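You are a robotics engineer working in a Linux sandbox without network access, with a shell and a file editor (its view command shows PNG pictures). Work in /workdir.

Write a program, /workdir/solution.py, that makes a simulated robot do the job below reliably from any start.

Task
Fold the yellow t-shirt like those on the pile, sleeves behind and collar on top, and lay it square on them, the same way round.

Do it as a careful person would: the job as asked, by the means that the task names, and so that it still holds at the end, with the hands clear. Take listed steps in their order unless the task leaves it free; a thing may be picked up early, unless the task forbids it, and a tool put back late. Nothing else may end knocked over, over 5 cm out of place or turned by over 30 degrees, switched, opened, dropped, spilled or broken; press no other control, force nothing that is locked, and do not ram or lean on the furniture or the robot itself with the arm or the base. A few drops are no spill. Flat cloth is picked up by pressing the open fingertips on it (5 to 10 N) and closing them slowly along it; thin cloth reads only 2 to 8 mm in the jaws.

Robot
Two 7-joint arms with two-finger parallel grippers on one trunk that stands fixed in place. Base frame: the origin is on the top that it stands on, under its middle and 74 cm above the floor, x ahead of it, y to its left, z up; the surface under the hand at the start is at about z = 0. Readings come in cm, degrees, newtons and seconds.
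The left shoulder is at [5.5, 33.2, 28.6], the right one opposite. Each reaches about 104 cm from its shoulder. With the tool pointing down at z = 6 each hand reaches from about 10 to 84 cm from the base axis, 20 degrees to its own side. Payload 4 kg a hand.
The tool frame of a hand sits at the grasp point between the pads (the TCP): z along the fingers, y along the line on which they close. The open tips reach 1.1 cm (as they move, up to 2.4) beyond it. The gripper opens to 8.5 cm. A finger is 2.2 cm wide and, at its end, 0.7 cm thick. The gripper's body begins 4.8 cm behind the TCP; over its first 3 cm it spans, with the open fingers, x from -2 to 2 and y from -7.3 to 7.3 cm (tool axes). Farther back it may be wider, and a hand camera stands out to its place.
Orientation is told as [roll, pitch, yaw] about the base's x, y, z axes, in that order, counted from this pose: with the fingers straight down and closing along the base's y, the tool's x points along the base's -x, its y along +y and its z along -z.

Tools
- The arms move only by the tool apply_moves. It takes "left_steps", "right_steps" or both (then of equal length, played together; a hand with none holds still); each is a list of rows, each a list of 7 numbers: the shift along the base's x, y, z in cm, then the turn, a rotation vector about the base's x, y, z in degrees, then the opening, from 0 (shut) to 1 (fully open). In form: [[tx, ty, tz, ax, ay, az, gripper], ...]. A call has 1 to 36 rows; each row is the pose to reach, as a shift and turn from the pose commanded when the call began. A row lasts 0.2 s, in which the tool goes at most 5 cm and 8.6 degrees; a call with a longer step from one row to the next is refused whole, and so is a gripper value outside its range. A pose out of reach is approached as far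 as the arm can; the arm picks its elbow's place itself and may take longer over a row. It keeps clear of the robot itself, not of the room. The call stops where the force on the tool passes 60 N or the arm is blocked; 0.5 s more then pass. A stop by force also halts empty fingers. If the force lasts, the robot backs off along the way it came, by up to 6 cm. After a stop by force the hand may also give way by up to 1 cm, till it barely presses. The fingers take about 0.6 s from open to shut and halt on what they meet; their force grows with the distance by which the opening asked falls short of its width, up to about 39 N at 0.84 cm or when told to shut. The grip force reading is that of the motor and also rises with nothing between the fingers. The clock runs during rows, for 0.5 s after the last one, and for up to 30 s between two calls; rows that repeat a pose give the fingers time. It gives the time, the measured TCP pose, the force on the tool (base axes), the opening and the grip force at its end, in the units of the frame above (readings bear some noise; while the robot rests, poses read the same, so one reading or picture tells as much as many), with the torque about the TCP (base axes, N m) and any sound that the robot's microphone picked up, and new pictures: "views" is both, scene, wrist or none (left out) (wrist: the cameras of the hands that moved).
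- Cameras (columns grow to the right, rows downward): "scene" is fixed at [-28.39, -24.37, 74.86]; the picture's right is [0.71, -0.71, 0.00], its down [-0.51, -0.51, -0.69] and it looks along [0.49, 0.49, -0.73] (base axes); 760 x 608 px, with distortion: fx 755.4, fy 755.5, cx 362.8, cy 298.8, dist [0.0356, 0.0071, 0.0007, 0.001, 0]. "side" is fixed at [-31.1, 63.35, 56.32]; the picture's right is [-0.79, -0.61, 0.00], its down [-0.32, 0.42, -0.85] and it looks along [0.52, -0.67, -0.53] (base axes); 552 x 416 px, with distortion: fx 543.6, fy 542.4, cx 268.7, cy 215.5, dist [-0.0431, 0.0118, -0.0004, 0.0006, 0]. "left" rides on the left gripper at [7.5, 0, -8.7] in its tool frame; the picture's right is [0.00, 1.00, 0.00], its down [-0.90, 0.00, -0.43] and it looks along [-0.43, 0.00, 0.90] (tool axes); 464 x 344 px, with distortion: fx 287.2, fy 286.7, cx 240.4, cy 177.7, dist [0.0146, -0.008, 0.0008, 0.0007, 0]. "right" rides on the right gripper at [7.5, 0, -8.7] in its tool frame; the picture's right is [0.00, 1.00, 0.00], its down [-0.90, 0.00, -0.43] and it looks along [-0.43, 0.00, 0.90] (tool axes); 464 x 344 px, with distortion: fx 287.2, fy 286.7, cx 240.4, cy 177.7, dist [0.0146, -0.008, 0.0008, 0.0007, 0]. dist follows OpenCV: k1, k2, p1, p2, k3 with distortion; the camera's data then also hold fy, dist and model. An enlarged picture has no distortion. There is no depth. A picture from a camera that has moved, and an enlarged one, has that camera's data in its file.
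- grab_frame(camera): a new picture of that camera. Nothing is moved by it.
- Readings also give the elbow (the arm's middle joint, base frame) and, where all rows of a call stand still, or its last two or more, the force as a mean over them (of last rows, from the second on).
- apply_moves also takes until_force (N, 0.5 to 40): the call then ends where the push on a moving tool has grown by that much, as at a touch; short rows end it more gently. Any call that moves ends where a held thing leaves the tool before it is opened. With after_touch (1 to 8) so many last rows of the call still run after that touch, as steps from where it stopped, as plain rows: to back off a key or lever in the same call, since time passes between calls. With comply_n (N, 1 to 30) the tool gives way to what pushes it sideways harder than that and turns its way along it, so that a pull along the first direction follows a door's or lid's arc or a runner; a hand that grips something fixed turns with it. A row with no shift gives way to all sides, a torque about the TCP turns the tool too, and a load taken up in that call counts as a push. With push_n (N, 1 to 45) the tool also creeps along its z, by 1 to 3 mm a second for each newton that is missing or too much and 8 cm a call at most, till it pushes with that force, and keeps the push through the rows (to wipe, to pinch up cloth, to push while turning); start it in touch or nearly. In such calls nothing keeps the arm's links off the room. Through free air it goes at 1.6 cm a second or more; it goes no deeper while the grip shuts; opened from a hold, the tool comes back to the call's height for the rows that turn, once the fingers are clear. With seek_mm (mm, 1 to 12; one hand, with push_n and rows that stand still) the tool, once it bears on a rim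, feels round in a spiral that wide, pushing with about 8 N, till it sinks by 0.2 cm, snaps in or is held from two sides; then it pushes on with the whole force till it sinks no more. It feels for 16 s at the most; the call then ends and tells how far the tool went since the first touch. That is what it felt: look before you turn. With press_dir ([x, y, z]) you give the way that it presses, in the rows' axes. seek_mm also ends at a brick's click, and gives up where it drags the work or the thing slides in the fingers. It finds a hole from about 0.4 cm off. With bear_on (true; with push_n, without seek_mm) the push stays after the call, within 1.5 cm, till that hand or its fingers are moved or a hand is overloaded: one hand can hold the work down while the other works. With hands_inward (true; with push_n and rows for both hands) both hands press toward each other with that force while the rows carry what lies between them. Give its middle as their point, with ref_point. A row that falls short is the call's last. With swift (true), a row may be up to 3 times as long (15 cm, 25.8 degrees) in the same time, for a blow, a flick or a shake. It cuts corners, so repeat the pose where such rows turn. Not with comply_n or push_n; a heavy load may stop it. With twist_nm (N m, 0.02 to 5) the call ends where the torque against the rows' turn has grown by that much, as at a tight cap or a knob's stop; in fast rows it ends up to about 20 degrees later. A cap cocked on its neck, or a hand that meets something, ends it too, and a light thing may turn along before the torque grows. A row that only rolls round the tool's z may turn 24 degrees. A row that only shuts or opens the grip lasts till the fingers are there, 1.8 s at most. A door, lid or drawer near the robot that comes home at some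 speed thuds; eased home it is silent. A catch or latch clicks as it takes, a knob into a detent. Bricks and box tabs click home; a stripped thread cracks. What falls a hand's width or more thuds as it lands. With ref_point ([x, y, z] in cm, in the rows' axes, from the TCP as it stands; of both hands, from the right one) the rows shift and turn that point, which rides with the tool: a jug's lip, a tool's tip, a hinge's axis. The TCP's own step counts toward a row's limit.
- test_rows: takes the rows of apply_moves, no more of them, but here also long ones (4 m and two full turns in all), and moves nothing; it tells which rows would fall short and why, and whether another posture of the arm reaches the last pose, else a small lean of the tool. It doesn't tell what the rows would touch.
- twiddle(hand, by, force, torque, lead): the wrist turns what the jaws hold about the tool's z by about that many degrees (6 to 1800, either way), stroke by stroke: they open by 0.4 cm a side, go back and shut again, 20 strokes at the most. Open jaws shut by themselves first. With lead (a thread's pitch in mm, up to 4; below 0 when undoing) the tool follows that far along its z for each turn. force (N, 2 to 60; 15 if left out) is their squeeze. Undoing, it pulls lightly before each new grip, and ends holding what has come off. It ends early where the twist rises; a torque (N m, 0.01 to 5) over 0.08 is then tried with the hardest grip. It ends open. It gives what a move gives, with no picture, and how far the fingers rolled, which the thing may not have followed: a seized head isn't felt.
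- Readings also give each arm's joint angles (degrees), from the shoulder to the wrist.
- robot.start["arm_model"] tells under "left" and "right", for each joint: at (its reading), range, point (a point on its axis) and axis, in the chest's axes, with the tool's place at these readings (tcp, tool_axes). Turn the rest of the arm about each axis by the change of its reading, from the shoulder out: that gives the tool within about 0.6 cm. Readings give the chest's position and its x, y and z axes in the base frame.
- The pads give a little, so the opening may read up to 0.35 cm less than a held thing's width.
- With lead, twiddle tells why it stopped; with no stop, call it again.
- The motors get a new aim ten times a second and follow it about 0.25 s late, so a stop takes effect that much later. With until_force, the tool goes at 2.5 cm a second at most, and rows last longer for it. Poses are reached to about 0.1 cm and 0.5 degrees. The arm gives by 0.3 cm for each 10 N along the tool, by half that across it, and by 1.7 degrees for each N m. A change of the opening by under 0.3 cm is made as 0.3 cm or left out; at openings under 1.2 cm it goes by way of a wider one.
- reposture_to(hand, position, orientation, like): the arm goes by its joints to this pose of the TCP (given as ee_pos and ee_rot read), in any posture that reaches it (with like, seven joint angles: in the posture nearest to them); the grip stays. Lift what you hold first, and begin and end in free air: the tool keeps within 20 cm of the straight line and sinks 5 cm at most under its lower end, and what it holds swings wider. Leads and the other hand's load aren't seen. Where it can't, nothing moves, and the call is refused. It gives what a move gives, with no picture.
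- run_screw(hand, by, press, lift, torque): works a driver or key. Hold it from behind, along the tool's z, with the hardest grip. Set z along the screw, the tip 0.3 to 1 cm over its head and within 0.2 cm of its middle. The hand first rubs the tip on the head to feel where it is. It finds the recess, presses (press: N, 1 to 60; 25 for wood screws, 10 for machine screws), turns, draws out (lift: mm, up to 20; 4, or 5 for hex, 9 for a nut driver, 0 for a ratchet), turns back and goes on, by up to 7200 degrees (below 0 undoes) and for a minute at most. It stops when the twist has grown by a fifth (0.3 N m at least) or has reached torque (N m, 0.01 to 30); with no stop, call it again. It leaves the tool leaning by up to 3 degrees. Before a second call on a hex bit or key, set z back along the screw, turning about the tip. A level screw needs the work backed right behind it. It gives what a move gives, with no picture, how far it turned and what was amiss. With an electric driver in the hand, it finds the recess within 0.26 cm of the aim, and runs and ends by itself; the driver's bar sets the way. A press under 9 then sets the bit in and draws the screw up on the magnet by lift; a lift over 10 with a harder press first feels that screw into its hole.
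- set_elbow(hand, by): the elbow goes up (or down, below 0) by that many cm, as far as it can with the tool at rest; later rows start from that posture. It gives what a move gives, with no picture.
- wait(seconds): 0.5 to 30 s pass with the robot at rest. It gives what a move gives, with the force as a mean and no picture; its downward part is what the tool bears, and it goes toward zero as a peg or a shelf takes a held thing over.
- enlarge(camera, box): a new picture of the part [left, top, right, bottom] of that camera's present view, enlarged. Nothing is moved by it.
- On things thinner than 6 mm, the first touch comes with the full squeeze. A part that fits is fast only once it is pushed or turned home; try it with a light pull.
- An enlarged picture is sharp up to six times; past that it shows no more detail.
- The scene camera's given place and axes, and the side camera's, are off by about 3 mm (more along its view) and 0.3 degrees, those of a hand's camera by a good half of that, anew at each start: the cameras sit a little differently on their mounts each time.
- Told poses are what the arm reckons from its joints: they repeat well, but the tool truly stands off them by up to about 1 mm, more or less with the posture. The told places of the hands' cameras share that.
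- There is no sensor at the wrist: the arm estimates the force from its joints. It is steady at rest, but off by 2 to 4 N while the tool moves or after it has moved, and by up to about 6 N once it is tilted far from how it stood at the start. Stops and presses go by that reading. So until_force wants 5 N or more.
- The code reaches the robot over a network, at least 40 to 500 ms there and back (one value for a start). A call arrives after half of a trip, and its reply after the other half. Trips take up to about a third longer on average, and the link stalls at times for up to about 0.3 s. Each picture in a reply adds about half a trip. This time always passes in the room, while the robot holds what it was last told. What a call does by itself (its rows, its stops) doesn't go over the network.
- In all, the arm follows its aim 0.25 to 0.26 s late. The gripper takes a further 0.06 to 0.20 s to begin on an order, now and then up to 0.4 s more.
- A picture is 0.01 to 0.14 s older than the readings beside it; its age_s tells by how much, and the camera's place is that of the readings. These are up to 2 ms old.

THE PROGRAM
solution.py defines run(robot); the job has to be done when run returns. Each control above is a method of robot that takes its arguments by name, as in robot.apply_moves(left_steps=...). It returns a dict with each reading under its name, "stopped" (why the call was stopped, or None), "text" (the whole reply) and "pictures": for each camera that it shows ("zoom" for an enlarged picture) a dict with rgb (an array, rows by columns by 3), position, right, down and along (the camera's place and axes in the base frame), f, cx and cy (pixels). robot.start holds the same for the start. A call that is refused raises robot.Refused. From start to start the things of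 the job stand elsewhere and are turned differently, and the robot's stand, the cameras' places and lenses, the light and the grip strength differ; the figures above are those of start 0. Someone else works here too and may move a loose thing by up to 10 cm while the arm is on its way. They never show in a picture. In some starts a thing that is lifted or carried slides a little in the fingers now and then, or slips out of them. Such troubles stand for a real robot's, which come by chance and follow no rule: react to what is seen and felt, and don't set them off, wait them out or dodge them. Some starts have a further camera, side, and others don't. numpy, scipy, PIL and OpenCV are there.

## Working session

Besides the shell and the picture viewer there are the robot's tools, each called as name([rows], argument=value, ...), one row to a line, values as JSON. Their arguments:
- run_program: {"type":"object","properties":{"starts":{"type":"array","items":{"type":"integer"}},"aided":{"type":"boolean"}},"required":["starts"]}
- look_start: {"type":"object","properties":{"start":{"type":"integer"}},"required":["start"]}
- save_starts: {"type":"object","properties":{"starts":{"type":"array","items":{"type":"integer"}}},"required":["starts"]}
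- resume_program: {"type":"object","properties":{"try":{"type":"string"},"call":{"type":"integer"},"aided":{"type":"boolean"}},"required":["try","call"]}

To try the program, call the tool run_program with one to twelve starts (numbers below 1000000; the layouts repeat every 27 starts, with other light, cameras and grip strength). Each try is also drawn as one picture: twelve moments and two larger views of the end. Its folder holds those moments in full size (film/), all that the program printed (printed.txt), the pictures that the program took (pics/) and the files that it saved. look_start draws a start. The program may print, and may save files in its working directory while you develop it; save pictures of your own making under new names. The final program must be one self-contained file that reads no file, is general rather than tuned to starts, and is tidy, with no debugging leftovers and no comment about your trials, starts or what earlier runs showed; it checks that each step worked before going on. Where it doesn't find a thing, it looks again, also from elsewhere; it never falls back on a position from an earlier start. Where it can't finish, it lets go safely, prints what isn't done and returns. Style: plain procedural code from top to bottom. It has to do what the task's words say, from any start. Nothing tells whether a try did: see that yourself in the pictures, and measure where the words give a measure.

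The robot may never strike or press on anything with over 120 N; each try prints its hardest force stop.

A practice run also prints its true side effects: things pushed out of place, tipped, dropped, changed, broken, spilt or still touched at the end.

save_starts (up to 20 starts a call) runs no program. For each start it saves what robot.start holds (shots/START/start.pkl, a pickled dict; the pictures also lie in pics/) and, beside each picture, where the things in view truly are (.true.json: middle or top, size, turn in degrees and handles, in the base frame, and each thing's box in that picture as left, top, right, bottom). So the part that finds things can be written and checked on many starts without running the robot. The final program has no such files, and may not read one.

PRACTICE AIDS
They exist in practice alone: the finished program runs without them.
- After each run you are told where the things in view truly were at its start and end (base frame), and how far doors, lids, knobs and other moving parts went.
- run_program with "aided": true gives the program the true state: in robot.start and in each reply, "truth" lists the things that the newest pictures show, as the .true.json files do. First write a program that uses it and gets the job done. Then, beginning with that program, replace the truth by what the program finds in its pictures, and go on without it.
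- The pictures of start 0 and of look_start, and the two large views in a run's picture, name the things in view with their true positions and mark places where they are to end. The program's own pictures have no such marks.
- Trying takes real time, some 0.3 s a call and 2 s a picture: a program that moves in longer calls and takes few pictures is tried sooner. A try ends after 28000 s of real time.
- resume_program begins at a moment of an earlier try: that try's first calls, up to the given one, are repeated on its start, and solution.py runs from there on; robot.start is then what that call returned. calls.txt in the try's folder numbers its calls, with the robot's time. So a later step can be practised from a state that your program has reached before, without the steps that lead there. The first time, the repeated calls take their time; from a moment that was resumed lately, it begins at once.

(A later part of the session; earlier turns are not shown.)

View /workdir/dev/v.png

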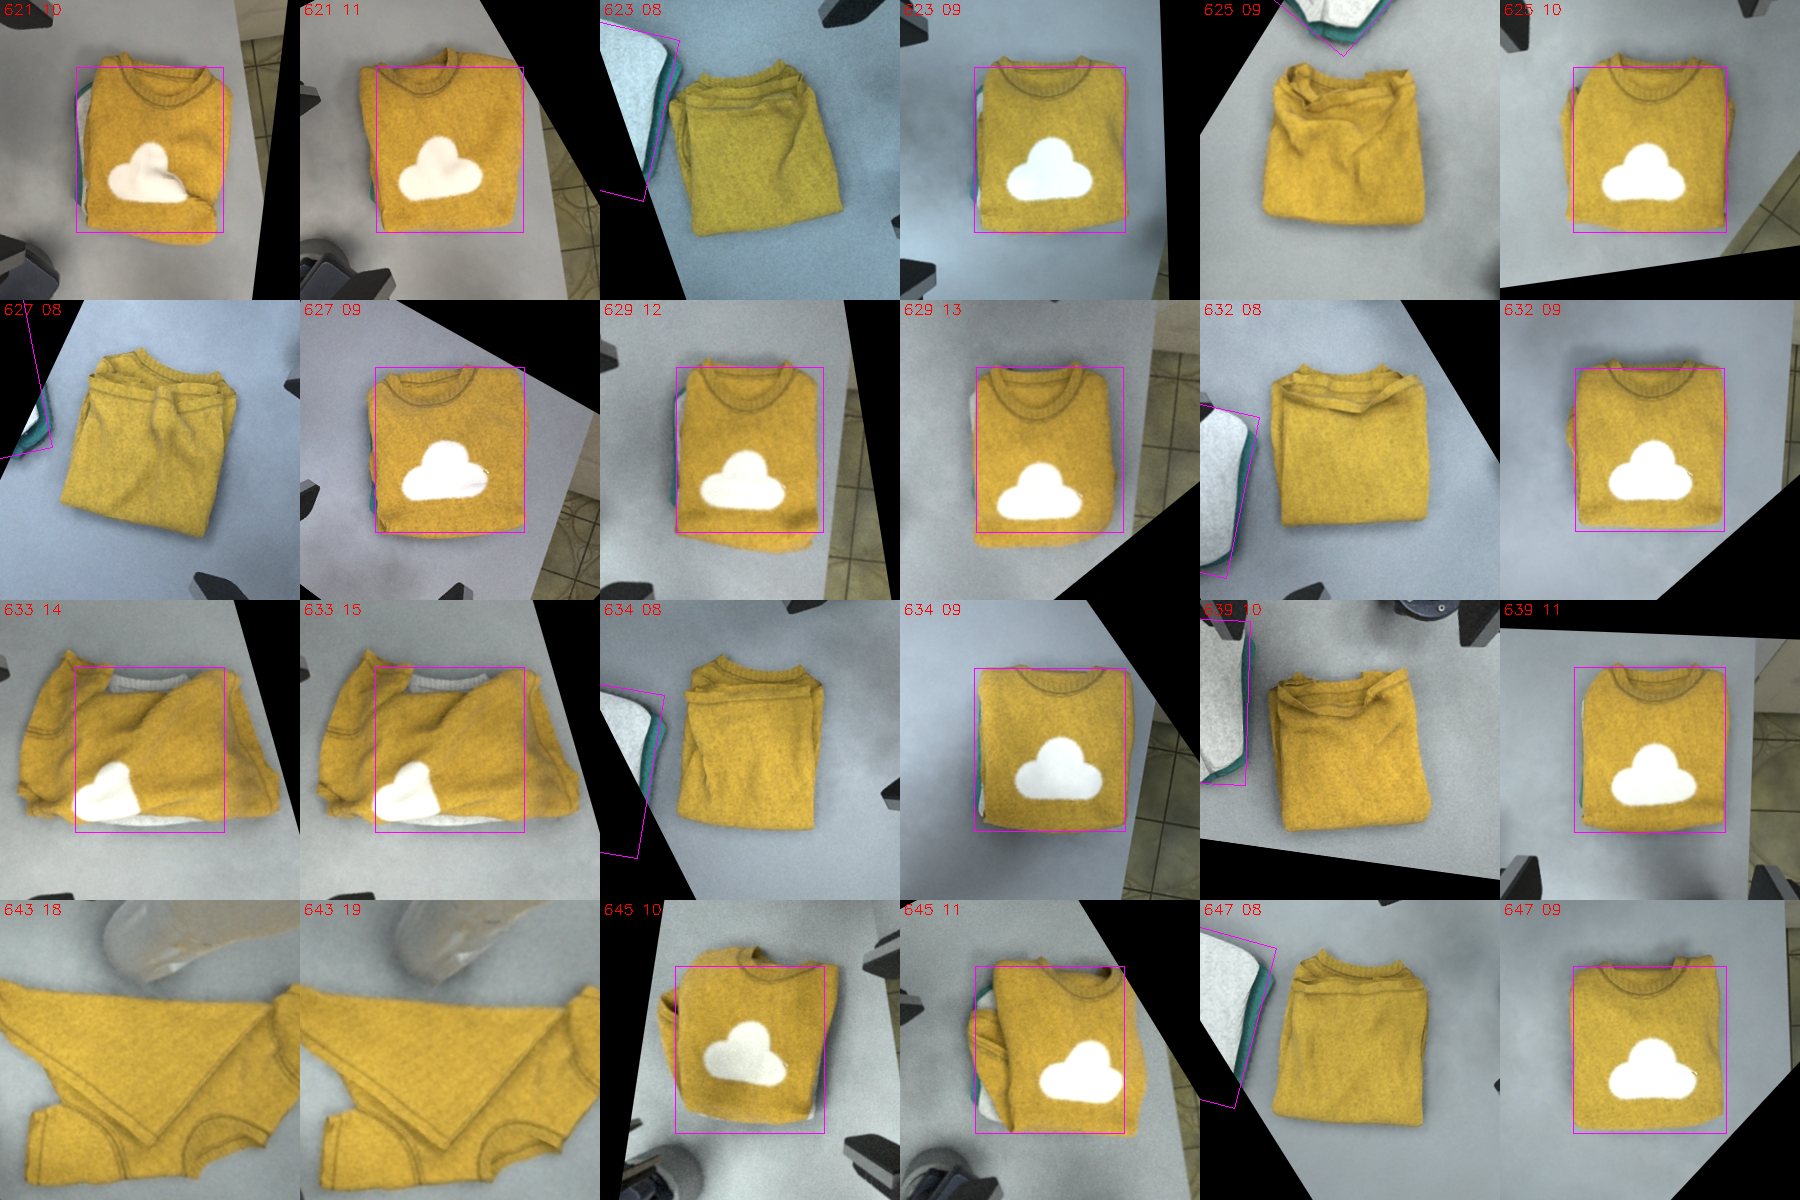

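```bash
cd /workdir; for s in 621 629 645; do echo "## $s"; sed -n '/=== transfer/,/RESULT/p' runs/023_start$s/log.txt | sed '/RESULT/q' | grep -v -E 'hop|look' | cut -c1-210 | head -22; done; python dev/states.py 023 '-5:' 40 330 1 621 629 645
```

```text
## 621
[2139s t=756.9] === transfer [18.6 15.7] 
[2139s t=756.9] plan 38.1 {'right': ([-22.0, 24.4, 0.3], [-0.32, 0.11, -0.94], 60), 'left': ([-24.1, 36.2, 0.3], [-0.03, 0.17, -0.98], 0)} 
[2187s t=799.1] test every row is in reach 
[2188s t=799.1] moved? 0.0 1.6800000000000004 277.44000000000005 
[2198s t=801.4] move True 
     right [-21.24, 24.13, 2.72] [0.0, -20.1, 161.3] F [-1.8, 1.6, 2.4] open 4.24 [92, 58, -30, 80, 15, 35, -136]
     left [-24.29, 35.85, 2.98] [-1.1, 10.1, -78.9] F [-1.2, -1.1, 9.5] open 4.35 [157, 35, -25, 135, 23, 10, 59]
     own [[-39.8, 29.9, 0.5], [-38.6, 24.9, 0.5], [-33.2, 33.0, 1.5], [-29.9, 31.7, 1.0]] neck [-39.5, 27.5, 0.2] open 0.26 top 3.6
[2224s t=803.2] move True 
     right [-21.25, 24.2, 2.89] [-0.1, -20.2, 161.0] F [-1.0, 3.3, 3.0] open 0.51 [92, 58, -30, 80, 15, 35, -137]
     left [-24.23, 35.83, 3.17] [-0.7, 10.0, -78.8] F [-0.4, -1.2, 13.3] open 0.59 [156, 35, -25, 135, 23, 11, 59]
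     own [[-38.9, 31.3, 0.5], [-38.1, 25.0, 0.6], [-32.6, 33.4, 1.5], [-29.5, 32.0, 1.1]] neck [-39.3, 28.1, 0.2] open 0.24 top 4.0
[2278s t=807.9] move True 
     right [-14.66, 15.22, 30.5] [0.0, -31.8, 168.1] F [-3.7, 4.8, -0.6] open 0.51 [62, 32, -54, 87, -2, 56, -119]
     left [-20.21, 27.65, 30.52] [5.7, -13.5, -72.5] F [-0.3, -5.2, -1.9] open 0.57 [149, 4, -34, 106, 13, 82, 66]
     own [[-20.2, 24.7, 12.4], [-19.2, 13.0, 16.4], [-20.6, 22.8, 18.3], [-19.0, 22.7, 20.6]] neck [-16.1, 19.6, 10.5] open 0.11 top 30.9
[2318s t=812.0] move True 
     right [25.77, 3.41, 30.53] [-17.7, -12.2, -175.9] F [-4.5, 3.6, 0.3] open 0.49 [2, 22, -61, 96, -1, 65, -57]
     left [17.34, 14.08, 30.42] [33.8, -9.2, -60.7] F [1.2, -4.1, -0.1] open 0.51 [106, -5, 3, 122, 30, 82, 125]
     own [[20.1, 13.7, 12.3], [23.6, 2.3, 14.8], [19.7, 11.1, 17.6], [20.9, 11.3, 20.2]] neck [25.4, 10.4, 10.5] open 0.12 top 30.2
[2365s t=817.0] move True 
     right [24.54, -11.3, 7.98] [-9.2, -17.9, -171.7] F [-1.3, 3.9, 4.1] open 0.49 [0, 38, -46, 124, 15, 38, -47]
## 629
[2163s t=650.4] === transfer [19.5 16.8] 
[2164s t=650.4] plan 23.3 {'left': ([26.2, 12.3, 0.3], [-0.17, 0.0, -0.98], 30), 'right': ([15.5, 18.7, 0.3], [0.0, 0.0, -1.0], 0)} 
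[2190s t=672.1] test every row is in reach 
[2190s t=672.1] moved? 0.0 0.04000000000000001 253.12000000000006 
[2200s t=674.2] move True 
     left [26.59, 12.36, 2.75] [-0.1, -10.2, 179.5] F [-0.3, -0.5, 3.4] open 4.32 [34, 35, -6, 128, -7, 26, -32]
     right [15.49, 18.73, 3.01] [0.1, 0.3, -30.6] F [0.0, -0.1, 13.2] open 4.32 [79, 48, 0, 89, -1, 43, 70]
     own [[10.6, 2.4, 0.8], [15.5, 0.9, 1.6], [13.2, 7.7, 1.5], [21.8, 5.6, 1.2]] neck [10.5, 1.0, 0.2] open 0.27 top 3.9
[2227s t=676.1] move True 
     left [26.59, 12.29, 2.93] [-0.4, -10.3, 179.6] F [-0.3, -1.4, 7.7] open 0.51 [34, 35, -6, 128, -7, 26, -32]
     right [15.47, 18.78, 3.18] [0.4, 0.3, -30.6] F [-0.6, -1.2, 14.5] open 0.67 [80, 47, 0, 90, 0, 42, 70]
     own [[10.3, 3.9, 1.0], [16.3, 2.0, 1.6], [13.3, 8.4, 1.6], [22.1, 6.6, 1.3]] neck [11.1, 1.7, 0.2] open 0.25 top 4.0
[2310s t=683.8] move True 
     left [30.19, -16.62, 7.88] [12.4, -14.0, 169.9] F [-1.6, 1.8, 1.6] open 0.51 [50, 48, -7, 82, -17, 53, -35]
     right [19.98, -8.49, 7.98] [-11.3, -1.8, -38.8] F [4.2, 1.3, 7.3] open 0.64 [68, 27, 11, 124, -7, 40, 89]
     own [[27.7, -2.9, 4.5], [31.4, -12.0, 4.5], [27.6, -6.9, 4.4], [33.8, -10.8, 5.6]] neck [35.5, -0.4, 3.2] open 0.28 top 8.2
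[2332s t=686.5] move True 
     left [28.34, -19.06, 14.54] [12.4, -13.9, 169.9] F [-1.3, 0.4, -0.7] open 3.14 [53, 43, -7, 77, -16, 61, -41]
     right [17.99, -10.98, 14.45] [-11.5, -1.9, -38.9] F [1.1, -0.4, 0.3] open 3.14 [70, 16, 11, 125, -4, 51, 84]
     own [[27.5, -3.0, 4.3], [31.2, -12.0, 4.5], [27.5, -6.9, 4.5], [33.6, -10.9, 5.6]] neck [35.1, -0.3, 3.9] open 0.3 top 8.0
[2332s t=686.5] carried True 17 17 
[2341s t=693.1] move True 
## 645
[2066s t=594.3] === transfer [19.5 15.1] 
[2066s t=594.3] plan 27.6 {'right': ([-9.1, 20.9, 0.3], [-0.24, 0.24, -0.94], 0), 'left': ([-17.5, 29.5, 0.3], [0.17, -0.04, -0.98], 30)} 
[2093s t=615.7] test every row is in reach 
[2094s t=615.7] moved? 0.0 0.0 184.56000000000003 
[2102s t=618.0] move True 
     right [-8.63, 20.45, 3.01] [0.2, 20.1, -45.1] F [-1.3, 0.3, 5.9] open 4.28 [90, 46, -13, 103, -8, 16, 44]
     left [-17.92, 29.53, 2.89] [-0.4, -9.7, -14.8] F [0.3, -0.7, 10.6] open 4.37 [161, 34, -20, 135, 34, 26, -16]
     own [[-25.3, 13.9, 0.4], [-22.1, 11.8, 0.6], [-22.7, 21.4, 1.4], [-20.5, 17.1, 0.9]] neck [-26.2, 12.9, 0.2] open 0.26 top 3.3
[2123s t=619.8] move True 
     right [-8.65, 20.51, 3.11] [0.5, 20.4, -45.0] F [-1.1, 1.1, 4.3] open 0.59 [90, 46, -13, 103, -8, 16, 44]
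     left [-17.93, 29.51, 3.02] [-0.3, -9.8, -14.7] F [-0.4, -2.1, 12.1] open 0.25 [161, 34, -20, 135, 34, 26, -16]
     own [[-24.9, 15.1, 0.4], [-21.3, 12.9, 0.7], [-22.2, 22.5, 1.5], [-20.1, 18.1, 0.9]] neck [-25.7, 13.9, 0.2] open 0.24 top 3.6
[2179s t=626.1] move True 
     right [32.5, 2.56, 30.44] [-12.9, 38.3, -57.6] F [-3.7, 1.0, -2.6] open 0.48 [11, 30, -29, 84, -25, 81, 96]
     left [23.19, 12.99, 30.58] [13.2, -11.3, -24.1] F [1.7, 0.1, 2.1] open 0.25 [93, -6, 21, 115, 20, 74, 125]
     own [[19.3, 14.1, 11.6], [29.3, 3.3, 14.0], [24.8, 9.0, 15.3], [23.8, 10.4, 10.5]] neck [32.9, 8.6, 8.8] open 0.14 top 30.5
[2221s t=630.6] move True 
     right [23.39, -9.54, 7.86] [-13.5, 38.5, -59.0] F [-3.0, 3.8, -0.1] open 0.48 [-1, 42, -27, 124, -26, 41, 126]
     left [15.12, 1.41, 7.76] [-3.2, 1.0, -23.6] F [0.9, -0.3, 0.8] open 0.25 [81, 25, 12, 129, -19, 26, 151]
     own [[22.9, 10.8, 3.1], [30.1, -2.0, 4.3], [26.8, 4.8, 4.3], [28.9, 7.8, 4.9]] neck [34.3, 3.3, 1.6] open 0.31 top 7.9
[2248s t=633.1] move True 
     right [20.91, -11.31, 14.39] [-13.5, 38.4, -59.0] F [-1.5, 1.3, -1.0] open 3.19 [-6, 30, -31, 128, -26, 50, 123]
```

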